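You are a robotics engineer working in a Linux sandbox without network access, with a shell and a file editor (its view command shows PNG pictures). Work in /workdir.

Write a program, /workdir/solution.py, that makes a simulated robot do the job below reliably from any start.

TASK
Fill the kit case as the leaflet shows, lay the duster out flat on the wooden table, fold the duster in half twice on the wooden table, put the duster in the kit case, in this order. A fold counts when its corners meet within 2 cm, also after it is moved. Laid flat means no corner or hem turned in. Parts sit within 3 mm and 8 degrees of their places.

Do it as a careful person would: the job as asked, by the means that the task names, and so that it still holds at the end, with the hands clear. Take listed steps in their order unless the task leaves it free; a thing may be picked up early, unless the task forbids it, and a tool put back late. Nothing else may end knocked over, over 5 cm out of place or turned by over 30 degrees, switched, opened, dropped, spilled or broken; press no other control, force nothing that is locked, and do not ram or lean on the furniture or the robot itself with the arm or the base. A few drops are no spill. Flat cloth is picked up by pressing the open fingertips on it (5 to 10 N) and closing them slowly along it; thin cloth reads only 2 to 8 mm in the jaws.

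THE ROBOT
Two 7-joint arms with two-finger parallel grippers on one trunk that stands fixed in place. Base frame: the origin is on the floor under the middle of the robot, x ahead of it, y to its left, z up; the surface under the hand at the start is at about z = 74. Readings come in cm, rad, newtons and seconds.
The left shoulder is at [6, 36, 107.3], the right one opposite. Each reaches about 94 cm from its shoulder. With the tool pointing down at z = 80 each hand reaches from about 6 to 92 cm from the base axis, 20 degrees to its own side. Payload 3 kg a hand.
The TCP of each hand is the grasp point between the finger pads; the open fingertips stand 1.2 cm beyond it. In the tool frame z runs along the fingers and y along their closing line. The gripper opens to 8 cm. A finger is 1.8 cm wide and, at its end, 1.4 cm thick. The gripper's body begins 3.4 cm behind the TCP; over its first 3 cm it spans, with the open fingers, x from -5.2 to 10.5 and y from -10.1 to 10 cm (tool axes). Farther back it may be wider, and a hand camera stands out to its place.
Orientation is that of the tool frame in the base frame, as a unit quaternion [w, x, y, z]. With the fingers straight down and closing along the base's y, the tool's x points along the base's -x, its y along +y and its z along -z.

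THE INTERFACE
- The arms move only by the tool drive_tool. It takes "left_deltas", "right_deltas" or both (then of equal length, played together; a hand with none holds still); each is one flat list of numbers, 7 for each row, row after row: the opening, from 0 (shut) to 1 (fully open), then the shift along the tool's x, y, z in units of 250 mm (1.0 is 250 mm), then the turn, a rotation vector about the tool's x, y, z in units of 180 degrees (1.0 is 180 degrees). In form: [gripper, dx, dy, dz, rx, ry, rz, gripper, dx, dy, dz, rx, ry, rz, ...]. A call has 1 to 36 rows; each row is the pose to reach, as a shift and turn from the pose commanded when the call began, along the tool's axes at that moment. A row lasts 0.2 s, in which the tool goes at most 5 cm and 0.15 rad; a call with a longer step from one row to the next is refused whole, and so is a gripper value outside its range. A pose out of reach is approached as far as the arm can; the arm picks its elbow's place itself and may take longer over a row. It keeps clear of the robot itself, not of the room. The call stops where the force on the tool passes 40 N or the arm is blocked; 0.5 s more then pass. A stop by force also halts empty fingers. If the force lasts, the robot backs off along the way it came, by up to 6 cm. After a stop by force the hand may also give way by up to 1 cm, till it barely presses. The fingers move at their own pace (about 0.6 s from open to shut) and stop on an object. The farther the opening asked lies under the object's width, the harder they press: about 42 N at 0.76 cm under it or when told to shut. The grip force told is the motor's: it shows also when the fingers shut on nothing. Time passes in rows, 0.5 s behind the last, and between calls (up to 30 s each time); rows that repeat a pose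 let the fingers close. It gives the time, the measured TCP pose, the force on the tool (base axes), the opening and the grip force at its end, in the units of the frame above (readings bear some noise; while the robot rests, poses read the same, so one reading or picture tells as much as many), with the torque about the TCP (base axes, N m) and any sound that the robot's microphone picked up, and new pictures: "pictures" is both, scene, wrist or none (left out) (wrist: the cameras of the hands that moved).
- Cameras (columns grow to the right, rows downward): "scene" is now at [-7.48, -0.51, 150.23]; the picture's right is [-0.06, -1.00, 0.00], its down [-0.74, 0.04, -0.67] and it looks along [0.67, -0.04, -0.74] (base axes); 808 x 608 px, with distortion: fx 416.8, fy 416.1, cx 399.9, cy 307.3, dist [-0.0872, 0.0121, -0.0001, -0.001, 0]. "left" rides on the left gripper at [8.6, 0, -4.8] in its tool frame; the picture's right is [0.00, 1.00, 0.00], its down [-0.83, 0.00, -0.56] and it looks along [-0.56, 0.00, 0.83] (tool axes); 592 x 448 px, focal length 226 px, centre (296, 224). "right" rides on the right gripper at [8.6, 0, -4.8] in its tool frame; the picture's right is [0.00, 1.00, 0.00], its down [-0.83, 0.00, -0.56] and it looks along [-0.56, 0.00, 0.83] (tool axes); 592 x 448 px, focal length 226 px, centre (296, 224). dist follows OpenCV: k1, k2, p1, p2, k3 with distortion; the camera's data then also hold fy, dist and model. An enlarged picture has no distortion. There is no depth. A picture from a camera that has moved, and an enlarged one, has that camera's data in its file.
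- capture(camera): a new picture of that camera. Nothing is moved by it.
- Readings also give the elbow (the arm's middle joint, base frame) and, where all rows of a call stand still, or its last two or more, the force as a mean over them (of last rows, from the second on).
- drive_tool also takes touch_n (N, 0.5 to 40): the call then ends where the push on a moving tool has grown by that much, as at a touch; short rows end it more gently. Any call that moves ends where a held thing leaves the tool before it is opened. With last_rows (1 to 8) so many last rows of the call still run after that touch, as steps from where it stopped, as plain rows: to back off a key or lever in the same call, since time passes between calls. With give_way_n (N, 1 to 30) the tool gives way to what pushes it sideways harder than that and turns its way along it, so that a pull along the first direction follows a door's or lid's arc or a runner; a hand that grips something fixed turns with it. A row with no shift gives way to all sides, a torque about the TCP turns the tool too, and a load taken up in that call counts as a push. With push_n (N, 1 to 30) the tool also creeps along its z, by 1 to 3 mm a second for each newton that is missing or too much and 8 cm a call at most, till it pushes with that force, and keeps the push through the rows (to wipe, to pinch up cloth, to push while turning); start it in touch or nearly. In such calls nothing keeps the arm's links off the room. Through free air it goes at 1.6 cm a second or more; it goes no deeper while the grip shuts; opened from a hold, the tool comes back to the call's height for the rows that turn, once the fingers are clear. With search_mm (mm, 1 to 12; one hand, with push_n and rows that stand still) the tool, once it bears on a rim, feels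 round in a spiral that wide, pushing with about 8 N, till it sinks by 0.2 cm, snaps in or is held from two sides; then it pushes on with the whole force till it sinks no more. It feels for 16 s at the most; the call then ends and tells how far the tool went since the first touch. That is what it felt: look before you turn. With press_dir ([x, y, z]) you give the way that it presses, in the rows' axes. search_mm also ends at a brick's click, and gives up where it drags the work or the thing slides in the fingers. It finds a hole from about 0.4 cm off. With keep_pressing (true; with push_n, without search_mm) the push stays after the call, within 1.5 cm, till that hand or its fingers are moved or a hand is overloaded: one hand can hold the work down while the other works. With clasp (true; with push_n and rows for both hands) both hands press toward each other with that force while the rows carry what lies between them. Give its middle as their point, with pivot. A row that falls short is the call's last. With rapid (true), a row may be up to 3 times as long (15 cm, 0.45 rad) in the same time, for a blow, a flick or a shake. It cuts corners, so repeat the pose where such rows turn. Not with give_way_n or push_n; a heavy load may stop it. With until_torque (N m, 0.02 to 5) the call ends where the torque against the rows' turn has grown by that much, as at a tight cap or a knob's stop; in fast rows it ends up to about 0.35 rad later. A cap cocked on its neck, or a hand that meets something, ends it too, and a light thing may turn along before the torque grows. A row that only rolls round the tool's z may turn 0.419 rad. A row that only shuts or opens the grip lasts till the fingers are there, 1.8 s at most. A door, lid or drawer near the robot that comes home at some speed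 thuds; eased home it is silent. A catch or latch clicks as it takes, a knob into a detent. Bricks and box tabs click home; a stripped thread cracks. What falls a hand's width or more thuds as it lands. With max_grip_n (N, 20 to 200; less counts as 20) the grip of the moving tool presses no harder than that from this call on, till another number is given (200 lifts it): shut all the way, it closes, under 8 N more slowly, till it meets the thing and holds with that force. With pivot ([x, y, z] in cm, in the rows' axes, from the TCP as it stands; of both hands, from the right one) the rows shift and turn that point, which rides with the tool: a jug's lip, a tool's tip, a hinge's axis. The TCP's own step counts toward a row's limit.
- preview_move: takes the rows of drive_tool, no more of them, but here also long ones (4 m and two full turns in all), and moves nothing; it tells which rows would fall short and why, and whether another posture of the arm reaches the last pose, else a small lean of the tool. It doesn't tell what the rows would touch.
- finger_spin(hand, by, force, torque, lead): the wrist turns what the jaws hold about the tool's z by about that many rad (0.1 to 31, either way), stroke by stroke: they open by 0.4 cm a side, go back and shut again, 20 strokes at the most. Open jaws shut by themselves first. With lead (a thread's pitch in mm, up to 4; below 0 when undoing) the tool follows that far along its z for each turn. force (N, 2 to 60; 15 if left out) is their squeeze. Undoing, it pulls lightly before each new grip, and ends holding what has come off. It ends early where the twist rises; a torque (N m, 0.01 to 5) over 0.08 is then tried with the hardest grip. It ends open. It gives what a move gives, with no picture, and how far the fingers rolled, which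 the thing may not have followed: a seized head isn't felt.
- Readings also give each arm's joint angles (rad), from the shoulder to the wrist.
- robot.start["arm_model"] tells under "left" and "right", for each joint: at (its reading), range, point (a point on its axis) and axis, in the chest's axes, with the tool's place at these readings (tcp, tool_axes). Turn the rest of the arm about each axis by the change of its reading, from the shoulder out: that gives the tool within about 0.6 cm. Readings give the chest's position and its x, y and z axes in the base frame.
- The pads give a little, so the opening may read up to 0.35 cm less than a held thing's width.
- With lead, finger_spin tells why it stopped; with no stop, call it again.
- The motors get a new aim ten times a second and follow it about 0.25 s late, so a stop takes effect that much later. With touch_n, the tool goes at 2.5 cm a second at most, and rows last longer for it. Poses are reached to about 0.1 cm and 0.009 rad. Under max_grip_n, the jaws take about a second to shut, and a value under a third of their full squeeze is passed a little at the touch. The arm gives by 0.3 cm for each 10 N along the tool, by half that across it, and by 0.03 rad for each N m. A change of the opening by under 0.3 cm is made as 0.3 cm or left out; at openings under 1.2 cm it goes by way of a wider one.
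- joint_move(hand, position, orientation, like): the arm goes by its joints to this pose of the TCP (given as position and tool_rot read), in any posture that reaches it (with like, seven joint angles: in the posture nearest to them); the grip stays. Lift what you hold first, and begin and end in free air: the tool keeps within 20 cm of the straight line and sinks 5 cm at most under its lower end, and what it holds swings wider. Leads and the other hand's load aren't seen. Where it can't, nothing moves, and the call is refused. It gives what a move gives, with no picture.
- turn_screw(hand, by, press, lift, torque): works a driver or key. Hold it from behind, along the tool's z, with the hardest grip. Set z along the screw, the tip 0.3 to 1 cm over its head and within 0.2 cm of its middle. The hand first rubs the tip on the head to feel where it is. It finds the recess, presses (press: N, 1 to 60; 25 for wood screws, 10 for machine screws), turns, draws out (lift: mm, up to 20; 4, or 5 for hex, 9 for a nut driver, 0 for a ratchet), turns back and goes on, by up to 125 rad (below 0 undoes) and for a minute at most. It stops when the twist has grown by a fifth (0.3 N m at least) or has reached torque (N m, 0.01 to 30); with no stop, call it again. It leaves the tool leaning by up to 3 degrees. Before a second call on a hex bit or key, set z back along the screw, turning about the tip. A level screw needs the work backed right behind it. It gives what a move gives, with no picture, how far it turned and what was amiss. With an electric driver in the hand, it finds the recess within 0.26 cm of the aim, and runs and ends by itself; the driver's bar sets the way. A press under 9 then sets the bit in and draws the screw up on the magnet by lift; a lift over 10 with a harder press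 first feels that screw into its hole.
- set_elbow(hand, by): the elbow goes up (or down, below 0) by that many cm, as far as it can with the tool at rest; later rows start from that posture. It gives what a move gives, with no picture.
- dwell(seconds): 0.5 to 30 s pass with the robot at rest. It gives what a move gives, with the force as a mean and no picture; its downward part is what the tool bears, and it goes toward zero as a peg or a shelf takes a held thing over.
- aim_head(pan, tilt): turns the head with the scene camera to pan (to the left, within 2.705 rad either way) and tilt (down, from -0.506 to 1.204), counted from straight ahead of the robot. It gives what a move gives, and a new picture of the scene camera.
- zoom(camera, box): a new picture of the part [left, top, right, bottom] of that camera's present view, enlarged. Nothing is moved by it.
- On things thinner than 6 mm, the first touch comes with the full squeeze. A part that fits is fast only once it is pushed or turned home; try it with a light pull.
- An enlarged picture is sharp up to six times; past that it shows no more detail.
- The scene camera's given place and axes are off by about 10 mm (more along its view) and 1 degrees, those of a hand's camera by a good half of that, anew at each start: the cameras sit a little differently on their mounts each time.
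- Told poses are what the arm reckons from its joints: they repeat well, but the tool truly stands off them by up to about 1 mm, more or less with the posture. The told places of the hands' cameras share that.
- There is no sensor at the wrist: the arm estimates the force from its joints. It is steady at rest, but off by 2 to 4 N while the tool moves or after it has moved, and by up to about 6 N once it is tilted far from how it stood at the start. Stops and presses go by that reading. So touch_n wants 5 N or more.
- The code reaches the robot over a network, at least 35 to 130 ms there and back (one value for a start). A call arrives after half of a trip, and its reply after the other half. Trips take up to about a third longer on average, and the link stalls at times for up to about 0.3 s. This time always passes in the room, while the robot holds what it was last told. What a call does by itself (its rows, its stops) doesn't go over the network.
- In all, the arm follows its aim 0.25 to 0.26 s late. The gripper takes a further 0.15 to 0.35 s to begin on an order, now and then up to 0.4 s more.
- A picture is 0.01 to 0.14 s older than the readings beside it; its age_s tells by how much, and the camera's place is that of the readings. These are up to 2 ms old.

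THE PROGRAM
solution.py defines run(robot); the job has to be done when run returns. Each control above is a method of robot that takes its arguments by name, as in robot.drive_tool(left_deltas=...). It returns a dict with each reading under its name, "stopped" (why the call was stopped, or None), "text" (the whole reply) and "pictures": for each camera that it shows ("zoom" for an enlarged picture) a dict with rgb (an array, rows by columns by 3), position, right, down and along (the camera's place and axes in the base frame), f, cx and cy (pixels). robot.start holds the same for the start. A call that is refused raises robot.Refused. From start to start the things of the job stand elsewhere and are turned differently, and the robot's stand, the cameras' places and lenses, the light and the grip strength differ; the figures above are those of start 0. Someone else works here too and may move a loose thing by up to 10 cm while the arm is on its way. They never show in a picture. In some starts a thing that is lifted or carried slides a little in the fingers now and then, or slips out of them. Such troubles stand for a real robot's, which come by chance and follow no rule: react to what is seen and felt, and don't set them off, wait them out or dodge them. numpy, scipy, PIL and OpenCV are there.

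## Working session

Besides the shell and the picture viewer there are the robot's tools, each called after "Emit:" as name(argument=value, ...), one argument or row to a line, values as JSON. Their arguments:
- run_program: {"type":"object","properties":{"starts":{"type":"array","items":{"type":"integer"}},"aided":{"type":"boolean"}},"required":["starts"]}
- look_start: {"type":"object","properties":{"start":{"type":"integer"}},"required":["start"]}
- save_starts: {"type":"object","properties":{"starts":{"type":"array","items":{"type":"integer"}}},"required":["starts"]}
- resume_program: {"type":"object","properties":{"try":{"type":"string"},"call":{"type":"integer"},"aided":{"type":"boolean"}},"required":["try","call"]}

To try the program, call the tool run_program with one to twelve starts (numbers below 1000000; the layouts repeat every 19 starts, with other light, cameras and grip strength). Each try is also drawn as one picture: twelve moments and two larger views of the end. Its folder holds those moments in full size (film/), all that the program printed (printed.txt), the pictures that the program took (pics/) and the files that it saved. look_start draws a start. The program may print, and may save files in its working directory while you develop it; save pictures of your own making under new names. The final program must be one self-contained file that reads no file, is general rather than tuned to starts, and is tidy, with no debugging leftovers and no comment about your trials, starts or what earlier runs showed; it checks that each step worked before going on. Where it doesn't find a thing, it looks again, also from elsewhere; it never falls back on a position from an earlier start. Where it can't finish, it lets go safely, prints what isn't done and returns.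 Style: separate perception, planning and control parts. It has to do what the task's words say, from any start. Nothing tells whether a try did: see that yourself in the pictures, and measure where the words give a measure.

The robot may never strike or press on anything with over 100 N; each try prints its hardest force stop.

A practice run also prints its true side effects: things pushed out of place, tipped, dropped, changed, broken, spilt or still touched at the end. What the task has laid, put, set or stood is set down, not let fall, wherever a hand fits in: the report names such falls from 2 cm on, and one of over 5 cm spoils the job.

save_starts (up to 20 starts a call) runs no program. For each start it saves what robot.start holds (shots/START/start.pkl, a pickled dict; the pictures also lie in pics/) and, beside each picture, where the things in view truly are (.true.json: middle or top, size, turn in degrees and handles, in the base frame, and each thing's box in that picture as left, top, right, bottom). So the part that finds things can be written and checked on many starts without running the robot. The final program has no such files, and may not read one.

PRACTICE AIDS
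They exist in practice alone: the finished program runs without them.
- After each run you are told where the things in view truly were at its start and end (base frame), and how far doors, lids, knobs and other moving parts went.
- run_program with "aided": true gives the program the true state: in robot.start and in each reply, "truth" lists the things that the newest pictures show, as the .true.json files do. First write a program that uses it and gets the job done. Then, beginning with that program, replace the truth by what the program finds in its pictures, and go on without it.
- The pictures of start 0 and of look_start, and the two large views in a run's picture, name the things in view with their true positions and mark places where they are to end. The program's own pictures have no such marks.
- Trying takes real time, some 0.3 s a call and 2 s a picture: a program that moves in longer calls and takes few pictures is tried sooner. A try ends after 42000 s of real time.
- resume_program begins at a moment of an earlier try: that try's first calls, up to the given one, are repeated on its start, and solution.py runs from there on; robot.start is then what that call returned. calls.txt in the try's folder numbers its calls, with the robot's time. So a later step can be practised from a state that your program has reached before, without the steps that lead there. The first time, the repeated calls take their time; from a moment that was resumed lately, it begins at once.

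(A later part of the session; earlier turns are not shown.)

```bash
cd /workdir && cat src/h_plan_duster.py src/p_duster.py
```

```text
PINCH_Z = TABLE_Z + FINGERTIP + 0.2
HALF_FOLD = DUSTER_SIDE / 2


def cheapest(choices):
    """The things of (cost, thing) pairs, the cheapest first."""
    return [thing for _, thing in sorted(choices, key=lambda choice: choice[0])]


class Pinch:
    """Where open fingertips press on the cloth before they close."""

    def __init__(self, site, yaw, pitch, opening):
        self.pose = resting(Pose(at(site, 0), yaw, pitch), opening, TABLE_Z + 0.15)
        self.opening = opening


def poses_of(pinches):
    return {hand: pinch.pose for hand, pinch in pinches.items()}


class Pair:
    """Two hands that hold the duster between them, and move as one."""

    def __init__(self, step):
        across = (step["left"].position - step["right"].position)[:2]
        self.middle = (step["left"].position + step["right"].position)[:2] / 2
        self.span = float(np.linalg.norm(across))
        self.turn = wrap(bearing(across) - 90)
        self.angles = {hand: unwound(hand, step[hand]).angles - [self.turn, 0, 0] for hand in HANDS}

    def eased(self, share, lean):
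        """The pair with its hands turned along the held edge by a share, and leaning toward the robot."""
        pair = copy.copy(self)
        pair.angles = {hand: np.array([yaw - share * wrap(yaw, 180), -lean * np.sign(heading(yaw)[0]), 0])
                       for hand, (yaw, _, _) in self.angles.items()}
        return pair

    def step(self, middle, z, span=None, turn=0.0):
        half = heading(90 + turn) * (self.span if span is None else span) / 2
        return {hand: leaned_into_reach(hand, Pose(at(middle + SIDE[hand] * half, z),
                                                   *self.angles[hand] + [turn, 0, 0]))
                for hand in HANDS}

    def can_turn(self, middle, turn=0.0):
        """Whether both wrists get to this turn without unwinding."""
        return all(abs(self.angles[hand][0] + turn - WRIST_MIDDLE[hand]
                       - bearing(pose.position - SHOULDER[hand])) < 150
                   for hand, pose in self.step(middle, 100, None, turn).items())

    def swing(self, middle, low, high, turn=0.0):
        """Steps that lift the duster straight up to `low`, then carry and turn it on the way up."""
        return [self.step(self.middle + (middle - self.middle) * share, low + (high - low) * share ** 0.7,
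                          None, self.turn + (turn - self.turn) * share) for share in np.linspace(0, 1, 6)]


def landed(step):
    """The step with the hands so low that their fingers can just open."""
    return {hand: resting(pose, 7.0, TABLE_Z + 0.45) for hand, pose in step.items()}


class Spread:
    """A plan to hold the duster up taut by two tips, and to draw it down on the table.

    Its lower edge lands at x = `first`, and the hands end at x = `last`.
    """

    def __init__(self, pinches, pair, lane, first, last, drop):
        self.pinches, self.pair, self.lane, self.first, self.last = pinches, pair, lane, first, last
        self.way = np.sign(last - first)
        self.touch_z = PINCH_Z + drop
        self.hang = np.array([min(first, last) + (12 if self.way > 0 else 20), lane])

    def lift(self):
        return Pair(poses_of(self.pinches)).swing(self.hang, 90, self.touch_z + 2.5)

    def stretched(self):
        pair = Pair(poses_of(self.pinches))
        return pair.step(self.hang, self.touch_z + 2.5, min(pair.span + 14, 44))

    def lay(self, span):
        first, last, way, z = self.first, self.last, self.way, self.touch_z
        slope = np.linspace((first + way * 3.5, z - 2), (last - way * 1.5, PINCH_Z + 1.5), 4)
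        steps = [self.pair.step((x, self.lane + max(span - 31, 0) / 2), height, span)
                 for x, height in ((first, z + 2.5), (first + way * 0.5, z), *slope, (last, PINCH_Z))]
        return steps[:-1] + [landed(steps[-1])]


class Fold:
    """A plan to lift the duster by its middle line, and to lay it down doubled round `centre`.

    The crease ends on the side of the centre that has the bearing `way`.
    """

    def __init__(self, pinches, centre, way):
        self.pinches, self.centre, self.way = pinches, centre, heading(way)
        self.pair, self.turn = Pair(poses_of(pinches)), wrap(way, 180)

    def steps(self):
        z = PINCH_Z + HALF_FOLD - 2.3
        steps = self.pair.swing(self.centre - self.way * 11.5, z + 4, z + 4, self.turn)
        steps += [self.pair.step(self.centre + self.way * along, height, None, self.turn)
                  for along, height in ((-11.2, z + 1.5), (-10.4, z), (-8.2, z - 2))]
        return steps + [landed(self.pair.step(self.centre + self.way * 6.3, PINCH_Z, None, self.turn))]


def hems(sheet):
    """(cost, tip, tip) of the stretches of the outline that may be hems, counter-clockwise."""
    ends = [sheet.tip_at(tip.index + way * int(run / OUTLINE_STEP - 3))
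            for tip in sheet.tips if tip.crisp for way, run in zip((-1, 1), tip.runs)]
    ends = [end for end in ends if dist(end.place, sheet.tip_near(end.place).place) > 4]
    found = []
    for a, b in itertools.permutations(sheet.tips + ends, 2):
        length, count = dist(a.place, b.place), (b.index - a.index) % len(sheet.outline)
        crisp = a.crisp + b.crisp
        if (DUSTER_SIDE - (14 if crisp else 7) < length < DUSTER_SIDE + 2.5
                and count * OUTLINE_STEP < 1.4 * length):
            blunt = sum(np.clip(tip.angle - 95, 0, 45) + max(75 - tip.angle, 0) / 2 for tip in (a, b))
            found.append((abs(length - DUSTER_SIDE) * (0.5 if crisp else 1) + blunt / 12 - 6 * crisp
                          + sheet.bulge(sheet.stretch(a.index, count)), a, b))
    return found


def likely_corners(sheet):
    """The tips: first those that stand out like the duster's own corners and lie near the robot."""
    return cheapest((max(tip.angle, 90) - 40 * tip.crisp - 4 * np.clip(min(tip.runs), 10, 20)
                     - 2 * dist(tip.place, sheet.middle) + tip.place[0], tip) for tip in sheet.tips)


def kite_flank(sheet, head):
    """The point on the side of the trailing end, after the duster was dragged by `head`."""
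    spokes = sheet.outline - head.place
    reach = np.linalg.norm(spokes, axis=1)
    aside = np.abs(spokes @ perp(unit(spokes[reach.argmax()])))
    return sheet.tip_at(int(np.where(reach > min(DUSTER_SIDE, reach.max() - 3), aside, -1).argmax()))


class DusterPlanner:
    """Works out where the hands take the duster, and where they lay it down."""
    BOTTOM_LEAD = 0.65               # moves the first crease, so that the lower hem stands out

    def __init__(self, table, case):
        self.table, self.case = table, case
        self.obstacles = fixtures(table) + case_solids(case) + [
            Solid.box(case.place([ROW_X, 0], TABLE_Z), [3.0, 10.0, 9.3], case.yaw)]
        self.case_side = case.place([CASE_HALF, CASE_HALF * [-1, 1]])[:, 1].max()
        self.lane = max(self.case_side + 20, 0.0)

    def allows(self, pinches):
        """Whether the hands fit at these pinches, with their fingertips on the table."""
        step = poses_of(pinches)
        return (all(self.table.holds(pinch.pose.place(np.outer([-0.5, 0.5], [0, pinch.opening, 0])), 0.5).all()
                    and is_free(self.obstacles, {hand: pinch.pose}, pinch.opening)
                    for hand, pinch in pinches.items())
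                and (len(step) < 2 or min(arms_gap({hand: pose.raised_to(z) for hand, pose in step.items()})
                                          for z in (PINCH_Z, 92)) > 1.2))

    def pinches(self, hand, tip, deeper=0.0):
        """(cost, pinch) of the ways to take a tip.

        Best the fingers stand on the table on either side of it, and so gather all its layers.
        Else they close along one of its edges, or farther inside.
        """
        half = np.radians(tip.angle / 2)
        depth = np.clip(2.1 / np.tan(half), 1.3, 3.5)
        ways = [(abs(skew) / 12, skew, depth, 0.55 * np.sign(skew) * np.sin(2 * half), 7.5 - deeper / 2)
                for skew in (0, -15, 15)]
        if tip.angle < 125:
            along = 2.0 + 1.4 / np.tan(2 * half)
            ways += [(4.0, side * (90 - tip.angle / 2), along * np.cos(half) + 1.4 * np.sin(half),
                      side * (along * np.sin(half) - 1.4 * np.cos(half)), 5.0) for side in (-1, 1)]
        choices = []
        for (cost, skew, inside, aside, opening), flip in itertools.product(ways, (0, 180)):
            site = tip.place + tip.inward * (inside + deeper) - perp(tip.inward) * aside
            tries = ((more + abs(pitch) / 12, Pinch(site + tip.inward * more, bearing(tip.inward) + skew + flip,
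                                                    pitch, opening))
                     for more in (0, 1, 2, 3.5, 5) for pitch in (0, -12, 12, -24, 24))
            choices += itertools.islice(((cost + more + (wrist_turn(hand, pinch.pose) / 120) ** 2, pinch)
                                         for more, pinch in tries if self.allows({hand: pinch})), 1)
        return choices

    def drag(self, hand):
        """Steps that hang the duster from one hand and draw it out along the table, to the left."""
        x, y = self.table.front + 16, np.clip(self.case_side + 10, -16, self.table.left - 52)
        places = ((x, y, 123), (x, y + 3, 118), (x, y + 24, 94), (x, y + 45, PINCH_Z + 1))
        if hand == "right":
            places = ((x, self.lane - 5, 100), (x, self.lane + 10, PINCH_Z + 2))
        return [{hand: leaned_into_reach(hand, Pose(place, WRIST_MIDDLE[hand]))} for place in places]

    def spread(self, a, b, is_hem):
        """The best plan to spread the duster from two tips, or None.

        A hem is laid with the same face up if that can be done, since turning it over twists its corners.
        """
        rated = []
        for behind, tips in ((False, (a, b)), (True, (b, a))):
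            turn = wrap(bearing(tips[0].place - tips[1].place) - 90)
            choices = (self.pinches(hand, tip) if abs(turn) < 115 else [] for hand, tip in zip(HANDS, tips))
            for (first, left), (second, right) in itertools.product(*choices):
                askew = sum(abs(wrap(pinch.pose.yaw - turn)) for pinch in (left, right))
                rated.append((first + second + (turn / 70) ** 2 + askew / 120 + 3 * (behind and is_hem),
                              ({"left": left, "right": right}, behind and is_hem)))
        middle, across = (self.table.front + 14, self.lane + 4), perp(unit(b.place - a.place))
        options = list(itertools.islice(
            ((pinches, away) for pinches, away in cheapest(rated)
             if Pair(poses_of(pinches)).can_turn(middle) and self.allows(pinches)), 10))
        plans = (self.fit_spread(pinches, away, abs((Pair(poses_of(pinches)).middle - a.place) @ across))
                 for pinches, away in options + [(pinches, False) for pinches, away in options[:3] if away])
        return next(filter(None, plans), None)

    def fit_spread(self, pinches, away, inset):
        """The plan that lays the duster between the table's edge and the leaflet, or None."""
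        pair, front, inset = Pair(poses_of(pinches)), self.table.front, np.clip(inset, 1.2, 3.0)
        for ease, lane in itertools.product(((0, 0), (0.5, 0), (1, 0), (1, 12), (1, 22)),
                                            self.lane + np.array([0, 4, 8])):
            back = self.table.clear_to(lane - 19, lane + 19) - 0.7
            margin = np.clip(back - front - DUSTER_SIDE - 0.5, 1.7, 3.5)
            first, last = min(back, front + 42), front + margin + inset
            if away:
                first, last = front - 4, front + margin + DUSTER_SIDE - inset
            plan = Spread(pinches, pair.eased(*ease), lane, first, last, DUSTER_SIDE - inset)
            steps = plan.lay(DUSTER_SIDE - 2.5)
            if all(is_free(self.obstacles, steps[k], 7.0) for k in (-1, 0)):
                return plan
        return None

    def has_room_for(self, centre, way, half):
        """Whether a folded duster, with these half sizes along and across `way`, can lie here."""
        rim = np.array([[-1, -1], [1, -1], [1, 1], [-1, 1]]) * half @ [heading(way), heading(way + 90)]
        rim = centre + np.linspace(rim, np.roll(rim, 1, 0), 12).reshape(-1, 2)
        points = np.c_[rim, np.full(len(rim), TABLE_Z + 0.5)]
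        return self.table.holds(rim, 0.6).all() and all(o.distance(points) > 0.6 for o in self.obstacles)

    def fit_fold(self, pinches, centre, way):
        plan = Fold(pinches, centre, way)
        if plan.pair.can_turn(centre, plan.turn) and all(
                is_free(self.obstacles, step, 3.0) for step in plan.steps()[-5:]):
            return plan
        return None

    def first_fold(self, corners):
        """The plan for the flat duster. It leaves the strip aslant, so that both hands get at it."""
        right, left = (corners[0] + corners[3]) / 2, (corners[1] + corners[2]) / 2
        back = -perp(unit(left - right))
        pinches = {hand: Pinch(end + back * self.BOTTOM_LEAD - SIDE[hand] * perp(back) * 1.3,
                               bearing(back) - SIDE[hand] * 90, 0, 5.5)
                   for hand, end in (("left", left), ("right", right))}
        if not self.allows(pinches):
            return None
        for way, x, y in itertools.product((140, 145, 150, 135), (19.5, 18.5, 17.5, 16.5), (6, 9, 3, 12, 0)):
            centre, half = np.array([self.table.front + x, self.lane + y]), heading(way) * HALF_FOLD / 2
            if (self.has_room_for(centre, way, [HALF_FOLD / 2 + 0.7, HALF_FOLD])
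                    and self.second_fold(centre + half, centre - half, way + 180, spare=2.0)):
                plan = self.fit_fold(pinches, centre, way)
                if plan:
                    return plan
        return None

    def second_fold(self, crease, hem, way, spare=0.0):
        """The plan for the strip, from the middles of its crease and of its lower hem.

        The right fingertips lean outward and press on the lower layer where it stands out, so
        that they take both layers. `way` is the bearing from the crease to the hem.
        """
        out = heading(way)
        for lean in (0, 6, 12):
            pinches = {"left": Pinch(crease + out * (0.8 + spare / 2), way, -10 - lean, 7.0),
                       "right": Pinch(hem - out * 1.0, way + 180, -15 - lean / 2, 7.0)}
            for x, y in itertools.product((17, 19, 15), (5, 8, 2, -2)) if self.allows(pinches) else ():
                centre = np.array([self.table.front + x, self.lane + y])
                plan = self.has_room_for(centre, 0, [HALF_FOLD / 2 + 2] * 2) and self.fit_fold(pinches, centre, 0)
                if plan:
                    return plan
        return None

    def stack_pinch(self, corner, inward):
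        """The right hand's pinch across the folded duster's four corners, or None."""
        pinches = (Pinch(corner + inward * 3.0, bearing(inward), pitch, FULL_OPENING) for pitch in (0, -10, 10, 20))
        return next((pinch for pinch in pinches if self.allows({"right": pinch})), None)

    @staticmethod
    def carry(pinch, centre, way, floor):
        """Steps that hang the folded duster from its corners, and lay it round `centre`.

        The corners end on the side of the centre that has the bearing `way`.
        """
        inward = at(heading(pinch.pose.yaw), 0)
        lift = [pinch.pose.shifted(inward * along + UP * up) for along, up in ((3, 10), (13, 24))]
        lay = [Pose(at(centre + heading(way) * along, floor + up), way + 180)
               for along, up in ((-3, 26), (-3, 21), (0, 15.5), (4, 8.5), (9.2, 1.9))]
        return [[{"right": leaned_into_reach("right", pose)} for pose in poses] for poses in (lift + lay[:1], lay[1:])]


class DusterWork:
    """Lays the duster flat, folds it twice and puts it in the case."""
    HOLDING = 0.08                   # the least opening that shows cloth between the pads
    KITE = 39.5                      # drawn out this long, the duster trails from near a corner

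    def __init__(self, place):
        self.place, self.arms, self.eyes, self.table = place, place.arms, place.eyes, place.table
        self.planner = DusterPlanner(place.table, place.case)
        self.arms.obstacles = self.planner.obstacles
        self.seen_at = self.table.left - 26
        self.trailing = 0.0          # 1 if the far hem trailed when the duster was last laid, -1 if the near

    # ---- looking

    def sheet_in(self, picture, z=TABLE_Z + 0.2, threshold=0.2):
        table = self.table
        return Sheet(Plan(picture, (table.front - 5, table.right), (table.back, table.left), z, 0.125), threshold)

    def look(self):
        """The duster's outline, seen by the left hand from right above it."""
        table, elsewhere = self.table, [self.planner.lane - 15, self.planner.lane + 30]
        for _ in range(6):
            view = pulled_into_reach("left", Pose((table.front + 15, self.seen_at, 116), 0, 20))
            aside = Pose((table.front + 4, np.clip(view.position[1] - 42, table.right + 20, -25), 110))
            if not self.place.go({"left": view, "right": aside}, opening=FULL_OPENING):
                continue
            picture = self.eyes.look("left")
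            sheet = self.sheet_in(picture)
            if not sheet.found:
                self.seen_at = elsewhere.pop() if elsewhere else self.seen_at
            elif abs(sheet.middle[1] - self.seen_at) > 12:
                self.seen_at = sheet.middle[1]
            else:
                outline = np.c_[sheet.outline, np.full(len(sheet.outline), TABLE_Z)]
                closer = self.sheet_in(self.eyes.enlarge("left", picture, outline, 2.0))
                return closer if closer.found else sheet
        raise Unfinished("the duster can't be found")

    # ---- taking and letting go

    def holds(self, hand):
        return self.arms.opening[hand] == 0 and self.arms.width(hand) > self.HOLDING

    def pinch(self, pinches, push):
        """Presses the open fingertips on the cloth and closes them along it."""
        arms = self.arms
        start = {hand: pose.shifted(pose.axes[:, 2] * -0.6) for hand, pose in poses_of(pinches).items()}
        if not self.place.approach(start, {hand: pinch.opening for hand, pinch in pinches.items()}):
            return
        shares = (1, 1, 1, 0.8, 0.6, 0.4, 0.2, 0, 0)
        rows = [{hand: pose.shifted(pose.axes[:, 1] * 0.03 * (k % 2)) for hand, pose in arms.poses(pinches).items()}
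                for k in range(len(shares))]
        openings = [{hand: pinch.opening * share for hand, pinch in pinches.items()} for share in shares]
        if not arms.send(rows, openings, push_n=push, max_grip_n=30):
            arms.jaws(pinches, 0.0)
        arms.shift(pinches, UP)

    def take(self, pinches):
        """Pinches up the cloth, once more with a hand that comes up empty; True if all hands hold it."""
        if len(pinches) == 1:
            self.place.make_room_for(*pinches)
        for push in (6.0, 9.0):
            empty = {hand: pinch for hand, pinch in pinches.items() if not self.holds(hand)}
            if empty:
                self.pinch(empty, push)
        if all(self.holds(hand) for hand in pinches):
            return True
        self.release(pinches)
        return False

    def release(self, hands, opening=7.0):
        self.arms.jaws(hands, opening, 3)
        self.arms.rise(hands, 82, pace=2.5)

    def carry(self, steps, pace):
        """Takes the duster through steps; if that fails, lowers it on the table and lets go."""
        arms = self.arms
        if arms.move(*steps, pace=pace) and all(self.holds(hand) for hand in steps[-1]):
            return True
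        holding = [hand for hand in HANDS if self.holds(hand)]
        spot = np.array([self.table.front + 12, self.planner.lane + 5])
        if len(holding) == 2:
            pair = Pair(arms.poses())
            arms.move(*pair.swing(spot, 92, 92), pair.step(spot, PINCH_Z + 1.5), pace=2.5)
        elif holding:
            self.place.make_room_for(*holding)
            arms.rise(holding, 100)
            arms.move(*({hand: leaned_into_reach(hand, Pose(at(spot, z), WRIST_MIDDLE[hand])) for hand in holding}
                        for z in (105, PINCH_Z + 3)), pace=2.5)
        self.release(holding or HANDS)
        self.seen_at = spot[1]
        return False

    # ---- laying flat

    def drag_out(self, tips, deeper):
        """Hangs the duster from the first tip in reach and draws it along the table.

        Returns where that tip ends, if the duster was drawn out in full.
        """
        for hand, tip in itertools.product(HANDS, tips):
            pinches = cheapest(self.planner.pinches(hand, tip, deeper))
            if pinches:
                break
        else:
            raise Unfinished("the duster lies out of reach")
        steps = self.planner.drag(hand)
        if not (self.take({hand: pinches[0]})
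                and self.carry([{hand: leaned_into_reach(hand, self.arms.pose(hand).raised_to(92))}, steps[0]], 3.5)
                and self.carry(steps[1:], 2.5)):
            return None
        head = self.arms.pose(hand).position[:2]
        self.release([hand], 4.0)
        self.seen_at, self.trailing = head[1] - 18, 0.0
        return head if hand == "left" else None

    def spread(self, plan):
        arms = self.arms
        if self.take(plan.pinches) and self.carry(plan.lift(), 3.5):
            arms.move(plan.stretched(), pace=0.5, touch_n=6)
            if self.carry(plan.lay(Pair(arms.poses()).span - 0.6), 2.0):
                self.release(HANDS)
                self.seen_at, self.trailing = plan.lane, -plan.way

    def hem_plans(self, sheet, most):
        """Plans to lay the duster by a hem; the one that trailed when it was last laid lies best."""
        rated = [(cost + (0.5 - self.trailing) * ((a.place + b.place) / 2 - sheet.middle)[0] / 8, (a, b))
                 for cost, a, b in hems(sheet) if cost < most]
        return filter(None, (self.planner.spread(a, b, True) for a, b in cheapest(rated)[:4]))

    def lay_flat(self):
        """Draws the duster out and lays it by its hems till it is flat; returns the plan for its first fold."""
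        head, drags, best, idle, near = None, 0, 0.0, 0, 0
        for _ in range(30):
            sheet = self.look()
            near += sheet.area > 1030
            if sheet.area > 1045 and sheet.shortfall() < min(0.75 + 0.15 * near, 1.4):
                plan = self.planner.first_fold(sheet.quadrilateral())
                if plan:
                    return plan
            best, idle = (sheet.area, 0) if sheet.area > min(best + 50, 950) else (best, idle + 1)
            tips, plans = likely_corners(sheet), self.hem_plans(sheet, 9 if head is None else -4)
            if head is not None and tips:
                tip = sheet.tip_near(head)
                tips.sort(key=lambda other: -dist(other.place, tip.place))
                if dist(tips[0].place, tip.place) > self.KITE - 2 * (drags - 1):
                    plans = itertools.chain(plans, [self.planner.spread(tip, kite_flank(sheet, tip), False)])
            elif idle > 1:
                plans = itertools.islice(plans, 1, 4 - idle)
            plan, head = next(plans, None), None
            if plan:
                drags = 0
                self.spread(plan)
            else:
                stacked = drags % 3 == 2 or (drags == 0 and sheet.is_folded())
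                head = self.drag_out(tips[:4] + [sheet.tip_at(sheet.outline[:, 0].argmin())], 3.0 * stacked)
                drags, best, idle = drags + 1, 0.0, 0
        raise Unfinished("the duster won't lie flat")

    # ---- folding

    def fold(self, plan):
        """Lays the duster down doubled and brushes its crease over; returns its outline then."""
        if not (plan and self.take(plan.pinches) and self.carry(plan.steps(), 1.8)):
            return None
        self.arms.jaws(HANDS, 3.0)
        self.arms.shift(HANDS, at(plan.way * 4.5, 0.2), pace=1.0)
        self.arms.rise(HANDS, 82)
        self.seen_at, self.trailing = plan.centre[1], 0.0
        return self.look()

    def fold_twice(self, plan):
        """The outline of the duster after both folds, or None if one goes wrong."""
        strip = self.fold(plan)
        line = strip and strip.middle_line(plan.way)
        return line and self.fold(self.planner.second_fold(*line))

    def move_folded(self, square, centre, way, floor):
        """Takes the folded duster by its four corners, which gathers them, and lays it round `centre`."""
        corner = square.quadrilateral()[3]
        pinch = self.planner.stack_pinch(corner, unit(square.middle - corner))
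        if not (pinch and self.take({"right": pinch})):
            return False
        lift, lay = self.planner.carry(pinch, centre, way, floor)
        if not (self.carry(lift, 2.0) and self.carry(lay, 1.2)):
            return False
        self.release(["right"], 5.0)
        return True

    def stow(self, square):
        case = self.place.case
        return self.move_folded(square, case.place(TRAY_MIDDLE)[:2], case.yaw - 135, TRAY_Z)

    def run(self):
        for _ in range(4):
            square = self.fold_twice(self.lay_flat())
            if square and self.stow(square):
                return
        raise Unfinished("the duster won't stay folded")
```

```bash
cd /workdir && cat src/c_case.py src/d_table.py dev/work.py dev/d1.py dev/spy.py dev/build.sh
```

```text
# The kit case, measured from its middle: x runs from the tray to the rack of sockets.
RACK_Z = TABLE_Z + 4.0
CASE_HALF = np.array([15.0, 10.8])
RIM_Z = TABLE_Z + 2.6
TRAY_MIDDLE = np.array([-4.3, 0.0])
TRAY_HALF = np.array([10.2, 10.3])
TRAY_Z = TABLE_Z + 0.4
ROW_X = 11.23
HOLES = {"bottle": (8.2, 1.65), "tube": (4.1, 1.25), "tin": (-0.3, 1.95), "brush": (-4.5, 1.0)}
SLOT = (np.array([ROW_X, -8.4]), np.array([2.95, 0.9]))
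LABEL = (np.array([7.38, 0.0]), np.array([0.66, 4.5]))
RACK_LOW, RACK_HIGH = np.array([6.3, -10.4]), np.array([14.5, 10.4])


class Case:
    def __init__(self, x, y, yaw):
        self.middle, self.yaw = np.array([x, y]), yaw

    def place(self, local, z=RACK_Z):
        local = np.asarray(local, float)[..., :2]
        flat = self.middle + local @ about(UP, self.yaw)[:2, :2].T
        return np.concatenate([flat, np.full_like(flat[..., :1], z)], -1)

    def local(self, points):
        return (np.asarray(points, float)[..., :2] - self.middle) @ about(UP, self.yaw)[:2, :2]

    def socket(self, name, z=RACK_Z):
        return self.place([ROW_X, HOLES[name][0]] if name in HOLES else SLOT[0], z)

    def rack_corners(self):
        return self.place(list(itertools.product(*zip(RACK_LOW, RACK_HIGH))))

    def edges(self, names):
        """Points on the named sockets' and the label's edges; normals point to the bright side."""
        points, normals = [], []
        ring = np.array([heading(a) for a in range(0, 360, 10)])
        for name in names:
            if name in HOLES:
                points.append([ROW_X, HOLES[name][0]] + HOLES[name][1] * ring)
                normals.append(ring)
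        for (middle, half), sign in [(LABEL, -1)] + [(SLOT, 1)] * ("cartridge" in names):
            for normal in (heading(a) for a in range(0, 360, 90)):
                spread = np.linspace(-0.8, 0.8, 10)[:, None] * perp(normal)
                points.append(middle + (normal + spread) * half)
                normals.append(np.tile(sign * normal, (10, 1)))
        return self.place(np.vstack(points)), Case(0, 0, self.yaw).place(np.vstack(normals), 0)


ALL_SOCKETS = (*HOLES, "cartridge")


def match_rack(picture, low, high, cell, yaws):
    """The case whose rack best matches the picture between `low` and `high`, and the match."""
    plan = Plan(picture, low, high, RACK_Z, cell)
    grey = brightness(plan.rgb)
    best = (-1.0, None)
    for yaw in yaws:
        frame = Case(0, 0, yaw)
        corners = frame.rack_corners()[:, :2]
        origin = corners.min(0)
        spans = (np.arange(a, b, cell) for a, b in zip(origin, corners.max(0)))
        local = frame.local(np.stack(np.meshgrid(*spans, indexing="ij"), -1))
        model = np.full(local.shape[:2], 0.5, np.float32)
        for y, radius in HOLES.values():
            model[np.linalg.norm(local - [ROW_X, y], axis=-1) < radius] = 0.15
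        for (middle, half), shade in ((SLOT, 0.15), (LABEL, 0.7)):
            model[np.all(np.abs(local - middle) < half, axis=-1)] = shade
        inside = np.all((local > RACK_LOW) & (local < RACK_HIGH), axis=-1).astype(np.float32)
        scores = cv2.matchTemplate(grey, model, cv2.TM_CCOEFF_NORMED, mask=inside)
        scores[~np.isfinite(scores) | (scores > 1)] = 0
        if scores.max() > best[0]:
            shift = np.array(np.unravel_index(scores.argmax(), scores.shape)) * cell
            best = (float(scores.max()), Case(*(plan.low + shift - origin), yaw))
    return best[1], best[0]


def edge_misfit(picture, points, traced):
    """How far (cm) the model's points lie from the edges traced for them."""
    pixels, across, scale, strength = traced
    misfit = ((picture.project(points) - pixels) * across).sum(1) / scale
    return misfit[strength > 0.25 * np.percentile(strength, 70)]


def trace_rack(picture, guess):
    """The edges of the empty rack in a picture whose camera is only roughly known."""
    corners = guess.rack_corners()[:, :2]
    case, score = match_rack(picture, corners.min(0) - 4, corners.max(0) + 4, 0.12, [guess.yaw])
    if score < 0.6:
        return None
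    points, normals = case.edges(ALL_SOCKETS)
    grey, mount = brightness(picture.rgb), np.zeros(6)
    for reach in (0.6, 0.3, 0.2):
        traced = trace_edges(picture.remounted(mount), grey, points, normals, reach)
        mount = optimize.least_squares(
            lambda m: np.r_[edge_misfit(picture.remounted(m), points, traced) / 0.02,
                            m / [3, 3, 3, 0.1, 0.1, 0.1]], mount, loss="soft_l1").x
    return traced


def calibrate(views, guess, fixed=False):
    """The camera's mount and the case's place from (picture, traced edges) of several poses.

    With `fixed`, the case is known to stand at `guess`. Also returns the typical misfit in cm.
    """
    start = np.array([*guess.middle, guess.yaw])
    leeway = np.r_[[0.5] * 3, [0.012] * 3, [0.01] * 3 if fixed else [5.0] * 3]

    def misfits(q):
        points = Case(*(start + q[6:])).edges(ALL_SOCKETS)[0]
        return np.concatenate([edge_misfit(picture.remounted(q[:6]), points, traced)
                               for picture, traced in views])

    q = optimize.least_squares(lambda q: np.r_[misfits(q) / 0.1, q / leeway], np.zeros(9),
                               loss="soft_l1", x_scale=leeway).x
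    return q[:6], Case(*(start + q[6:])), float(np.median(np.abs(misfits(q))))


def refine_case(picture, case, names, reach=0.5):
    """The case shifted so that the named empty sockets fit the picture, or None if they don't."""
    grey = brightness(picture.rgb)
    for reach in (reach, 0.25, 0.15):
        points, normals = case.edges(names)
        traced = trace_edges(picture, grey, points, normals, reach)
        if np.count_nonzero(traced[3]) < 25:
            return None
        fit = optimize.least_squares(
            lambda s: edge_misfit(picture, points + np.r_[s, 0], traced) / 0.02, np.zeros(2),
            loss="cauchy")
        case = Case(*(case.middle + fit.x), case.yaw)
    return case if np.median(np.abs(fit.fun)) < 2.5 else None


LEAFLET_WIDTH, LEAFLET_HEIGHT, LEAFLET_DEPTH, LEAFLET_LEAN = 42.0, 26.5, 19.5, 27.0
WOOD = np.float32([160, 125, 85])    # the table's colour, to which pictures are balanced


def hues(rgb):
    """Colour without brightness."""
    return np.log((rgb[..., [0, 2]] + 4) / (rgb[..., [1]] + 4))


def wood_gains(picture):
    """The gains that give the table in this picture its standard colour."""
    rgb = cv2.blur(picture.rgb, (5, 5))[::3, ::3].reshape(-1, 3)
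    hue = hues(rgb)
    brown = (hue[:, 0] > 0.1) & (hue[:, 0] < 0.5) & (hue[:, 1] < -0.18) & (hue[:, 1] > -0.8)
    return WOOD / np.median(rgb[brown], axis=0) if brown.sum() > 200 else np.ones(3)


def is_wood(rgb):
    return np.all(np.abs(hues(rgb) - hues(WOOD)) < [0.11, 0.2], axis=-1) & (brightness(rgb) > 55)


class Table:
    """The edges of the table top, and the foot of the leaflet that stands on it."""

    def __init__(self, pictures):
        plans = [Plan(picture, (10, -100), (130, 80), TABLE_Z, 0.3) for picture in pictures]
        wood = np.any([is_wood(plan.rgb) & plan.seen for plan in plans], axis=0)
        wood = ndimage.binary_opening(wood, iterations=3)
        wood &= largest_patch(ndimage.binary_dilation(wood, iterations=10))
        places = plans[0].places
        rows, columns = (np.flatnonzero(wood.sum(axis) > 40) for axis in (1, 0))
        self.found = len(rows) > 100 and len(columns) > 300
        if not self.found:
            return
        self.front = places[int(np.percentile(wood[:, columns].argmax(0), 60)), 0, 0]
        self.back = places[rows[-1], 0, 0]
        self.right, self.left = places[0, columns[[0, -1]], 1]
        paper = sum(plan.seen * (brightness(plan.rgb) > 135) * (np.abs(hues(plan.rgb)[..., 1]) < 0.17)
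                    for plan in plans) / np.maximum(sum(plan.seen * 1.0 for plan in plans), 1)
        self.leaflet, match = self.match_leaflet(plans[0], paper * self.holds(places, 1.0))
        self.found = match > 0.3

    def holds(self, points, margin=0.0):
        low, high = np.array([self.front, self.right]), np.array([self.back, self.left])
        return np.all((points[..., :2] > low + margin) & (points[..., :2] < high - margin), axis=-1)

    @staticmethod
    def match_leaflet(plan, paper):
        """The right and left end of the straight edge at which the paper begins, and the match."""
        best = (0.0, None)
        x, y = np.meshgrid(*[np.arange(-24, 24.1, plan.cell)] * 2, indexing="ij")
        for slant in np.arange(-30, 31, 1.5):
            back = heading(slant)
            behind, along = x * back[0] + y * back[1], np.abs(y * back[0] - x * back[1])
            strip = (behind > 0) & (behind < 2) & (along < LEAFLET_WIDTH / 2)
            before = (behind < 0) & (behind > -2) & (along < LEAFLET_WIDTH / 2)
            kernel = np.float32(strip / strip.sum() - before / before.sum())
            scores = cv2.filter2D(np.float32(paper), -1, kernel, borderType=cv2.BORDER_CONSTANT)
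            if scores.max() > best[0]:
                middle = plan.places[np.unravel_index(scores.argmax(), scores.shape)] - 0.5 * back
                best = (scores.max(), middle + np.outer([-0.5, 0.5], perp(back)) * LEAFLET_WIDTH)
        return best[1], best[0]

    def clear_to(self, right, left):
        """How far back the table is bare of the leaflet between these two values of y."""
        foot = np.linspace(*self.leaflet, 43)
        return min([self.back, *foot[(foot[:, 1] > right) & (foot[:, 1] < left), 0]])
def mismatch():
    c = np.array(TRUTH['duster']['own_corners'])[:, :2]
    return np.array([[dist(a, b) for b in c] for a in c])[np.triu_indices(4, 1)].round(1)
def variant_rng(robot):
    return np.random.default_rng(int(robot.start['pictures']['scene']['rgb'][::37, ::41].astype(int).sum()))
class Logged(DusterWork):
    tag = 'x'
    def sheet_in(s, picture, z=TABLE_Z + 0.2, threshold=0.2):
        s.pictures = getattr(s, 'pictures', [])[-1:] + [picture]
        return super().sheet_in(picture, z, threshold)
    def look(s):
        sheet = super().look(); t = s.table
        show_sheet(s, sheet, Plan(s.pictures[0], (t.front - 5, t.right), (t.back, t.left), 74.2, .125), s.tag)
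        keep(f'look{COUNT[0]:02d}', dict(picture=raw(s.pictures[1]), truth=TRUTH.get('duster'), table=vars(s.table), tag=s.tag, case=(*s.place.case.middle, s.place.case.yaw)))
        if s.tag in ('fold', 'moved'): log('FOLDED', s.tag, sheet.sides(), round(sheet.area), TRUTH.get('duster') and mismatch())
        else: log('  hems', [(round(float(c), 1), a.place.round(1).tolist(), b.place.round(1).tolist()) for c, a, b in sorted(hems(sheet), key=lambda h: h[0])[:3]])
        return sheet
    def pinch(s, pinches, push):
        mark(s, *[p.pose for p in pinches.values()]); super().pinch(pinches, push)
        log('PINCH', s.tag, push, {h: s.arms.width(h) for h in pinches}, [(p.opening, p.pose.angles.round().astype(int).tolist()) for p in pinches.values()])
    def drag_out(s, tips, deeper):
        s.tag = 'deep' if deeper else 'drag'; return super().drag_out(tips, deeper)
    def spread(s, plan):
        s.tag = 'toward' if plan.way < 0 else 'away'; return super().spread(plan)
    def fold(s, plan):
        s.tag = 'fold'; log('PLAN fold', plan and (plan.centre, plan.way)); return super().fold(plan)
    def move_folded(s, *a):
        s.tag = 'moved'; return super().move_folded(*a)
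    def carry(s, steps, pace):
        ok = super().carry(steps, pace)
        if not ok: log('CARRYFAIL')
        return ok
def tray_look(work, tag):
    case = work.place.case; c = case.place(TRAY_MIDDLE)
    work.place.go({'right': leaned_into_reach('right', Pose((c[0] - 2, c[1], 102), 0, 25))}, opening=8)
    pic = work.eyes.look('right'); keep('tray', dict(picture=raw(pic), truth=TRUTH.get('duster'), case=(*case.middle, case.yaw)))
    plan = Plan(pic, c[:2] - 26, c[:2] + 26, 75, .125); cv2.imwrite('top_99_tray.jpg', np.uint8(np.clip(plan.rgb[::-1, ::-1, ::-1], 0, 255)))
    if TRUTH.get('duster'): log('FOLDED tray', mismatch(), (np.array(TRUTH['duster']['own_corners']) - at(c, 74)).round(1).tolist(), TRUTH['duster']['top_z'])
class Trial(Logged):
    def run(s):
        for _ in range(2):
            square = s.fold_twice(s.lay_flat())
            if not square: continue
            if s.move_folded(square, np.array([s.table.front + 19, s.planner.lane + 3]), -135, TABLE_Z):
                square = s.look()
                if s.stow(square): return tray_look(s, 'tray')
    def look(s):
        if s.arms.readings['time'] > 640: raise Unfinished('time')
        return super().look()
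def run(robot):
    robot = Spy(robot)
    try:
        place = Workplace(robot); place.survey(); log('SURVEY', robot.time); Trial(place).run(); print('done')
    except Unfinished as e: print('unfinished', e)
    except Exception: log(traceback.format_exc()); print('crashed')


# ---------------------------------------------------------------- development harness
import pickle, os, traceback
LOG = open('log.txt', 'a')
def log(*a):
    print(*a, file=LOG); LOG.flush()
np.set_printoptions(precision=2, suppress=True, linewidth=220)
TRUTH = {}
class Spy:
    def __init__(s, robot):
        s.robot = robot; s.start = robot.start; s.Refused = robot.Refused; s.n = 0; s.time = 0; s.note(robot.start)
    def note(s, rep):
        for t in rep.get('truth') or []:
            TRUTH[t['name'] + ('_top' if 'top' in t else '')] = t
    def __getattr__(s, name):
        def call(**k):
            try: rep = getattr(s.robot, name)(**k)
            except s.Refused as e: log('   REFUSED', name, str(e)[:200]); raise
            s.n += 1; s.note(rep); s.time = rep.get('time', s.time)
            if name == 'preview_move' and 'fall short' in rep['text']: log('   PREVIEW', rep['text'][:260].replace('\n', ' '))
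            if name == 'drive_tool':
                H = [h for h in HANDS if h + '_deltas' in k]
                opt = {a: b for a, b in k.items() if not a.endswith('_deltas') and a != 'pictures'}
                extra = [l for l in rep['text'].split('\n') if 'short' in l or 'heard' in l or 'sound' in l or 'search' in l or 'first touch' in l]
                log(f"   #{s.n} t={rep['time']} r{len(k[H[0] + '_deltas']) // 7}", opt or '', ' | '.join(
                    f"{h[0]} {np.array(rep[h + '_position'])} a={Pose.read(rep, h).angles.round().astype(int)} F={np.array(rep[h + '_ft_force']).round().astype(int)} w={rep[h + '_gripper_width']} e={aside(rep, h)}" for h in H),
                    ('STOP ' + rep['stopped'][8:110]) if rep['stopped'] else '', *[e[:200] for e in extra])
            elif name in ('set_elbow', 'joint_move'): log(f"   #{s.n} t={rep['time']} {name}", k['hand'], aside(rep, k['hand']), rep['stopped'] or '')
            return rep
        return call
def aside(rep, h):
    n = perp(unit((Pose.read(rep, h).place([0, 0, -20.7]) - SHOULDER[h])[:2])); return round(float((rep[h + '_elbow'] - SHOULDER[h])[:2] @ n))

COUNT = [0]
def show_sheet(work, sheet, plan, tag):
    t = TRUTH.get('duster'); COUNT[0] += 1
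    im = np.clip(plan.rgb[..., ::-1], 0, 255).astype(np.uint8)[::-1, ::-1].copy()
    def px(p): return (int(im.shape[1] - 1 - (p[1] - plan.low[1]) / plan.cell), int(im.shape[0] - 1 - (p[0] - plan.low[0]) / plan.cell))
    if sheet.found:
        for tip in sheet.tips: cv2.circle(im, px(tip.place), 4, (0, 255, 0) if tip.crisp else (0, 255, 255), -1)
    if t:
        for k, p in enumerate(t['own_corners']):
            cv2.circle(im, px(p), 4, (0, 0, 255), 1); cv2.putText(im, str(k), px(p), 0, .5, (0, 0, 255), 1)
    c = px((work.table.front + 21, sheet.middle[1] if sheet.found else work.planner.lane)); R = int(26 / plan.cell)
    work.shown = (im, px, c, R, f'top_{COUNT[0]:02d}_{tag}.jpg'); mark(work)
    log('LOOK', COUNT[0], tag, 't', work.arms.readings['time'], 'call', work.arms.robot.n, 'area', round(sheet.area), 'short', sheet.found and round(sheet.shortfall(), 1), t and (t['own_corners'], t['lies_open'], t['top_z']))
def mark(work, *poses):
    im, px, c, R, name = work.shown
    for p in poses: cv2.line(im, px(p.place([0, -2, 0])), px(p.place([0, 2, 0])), (0, 255, 0), 2)
    cv2.imwrite(name, cv2.getRectSubPix(im, (2 * R, 2 * R), (float(c[0]), float(c[1]))))
def keep(name, thing):
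    pickle.dump(thing, open(name + '.pkl', 'wb'))
def raw(p): return dict(rgb=np.clip(p.rgb, 0, 255).astype(np.uint8), position=p.position, axes=p.axes, f=p.f, centre=p.centre)
#!/bin/bash
# build.sh tail.py... : the program's parts plus the harness and an experiment
cd /workdir; cat src/*.py dev/spy.py "$@" > solution.py; python3 -m py_compile solution.py && wc -l solution.py
```

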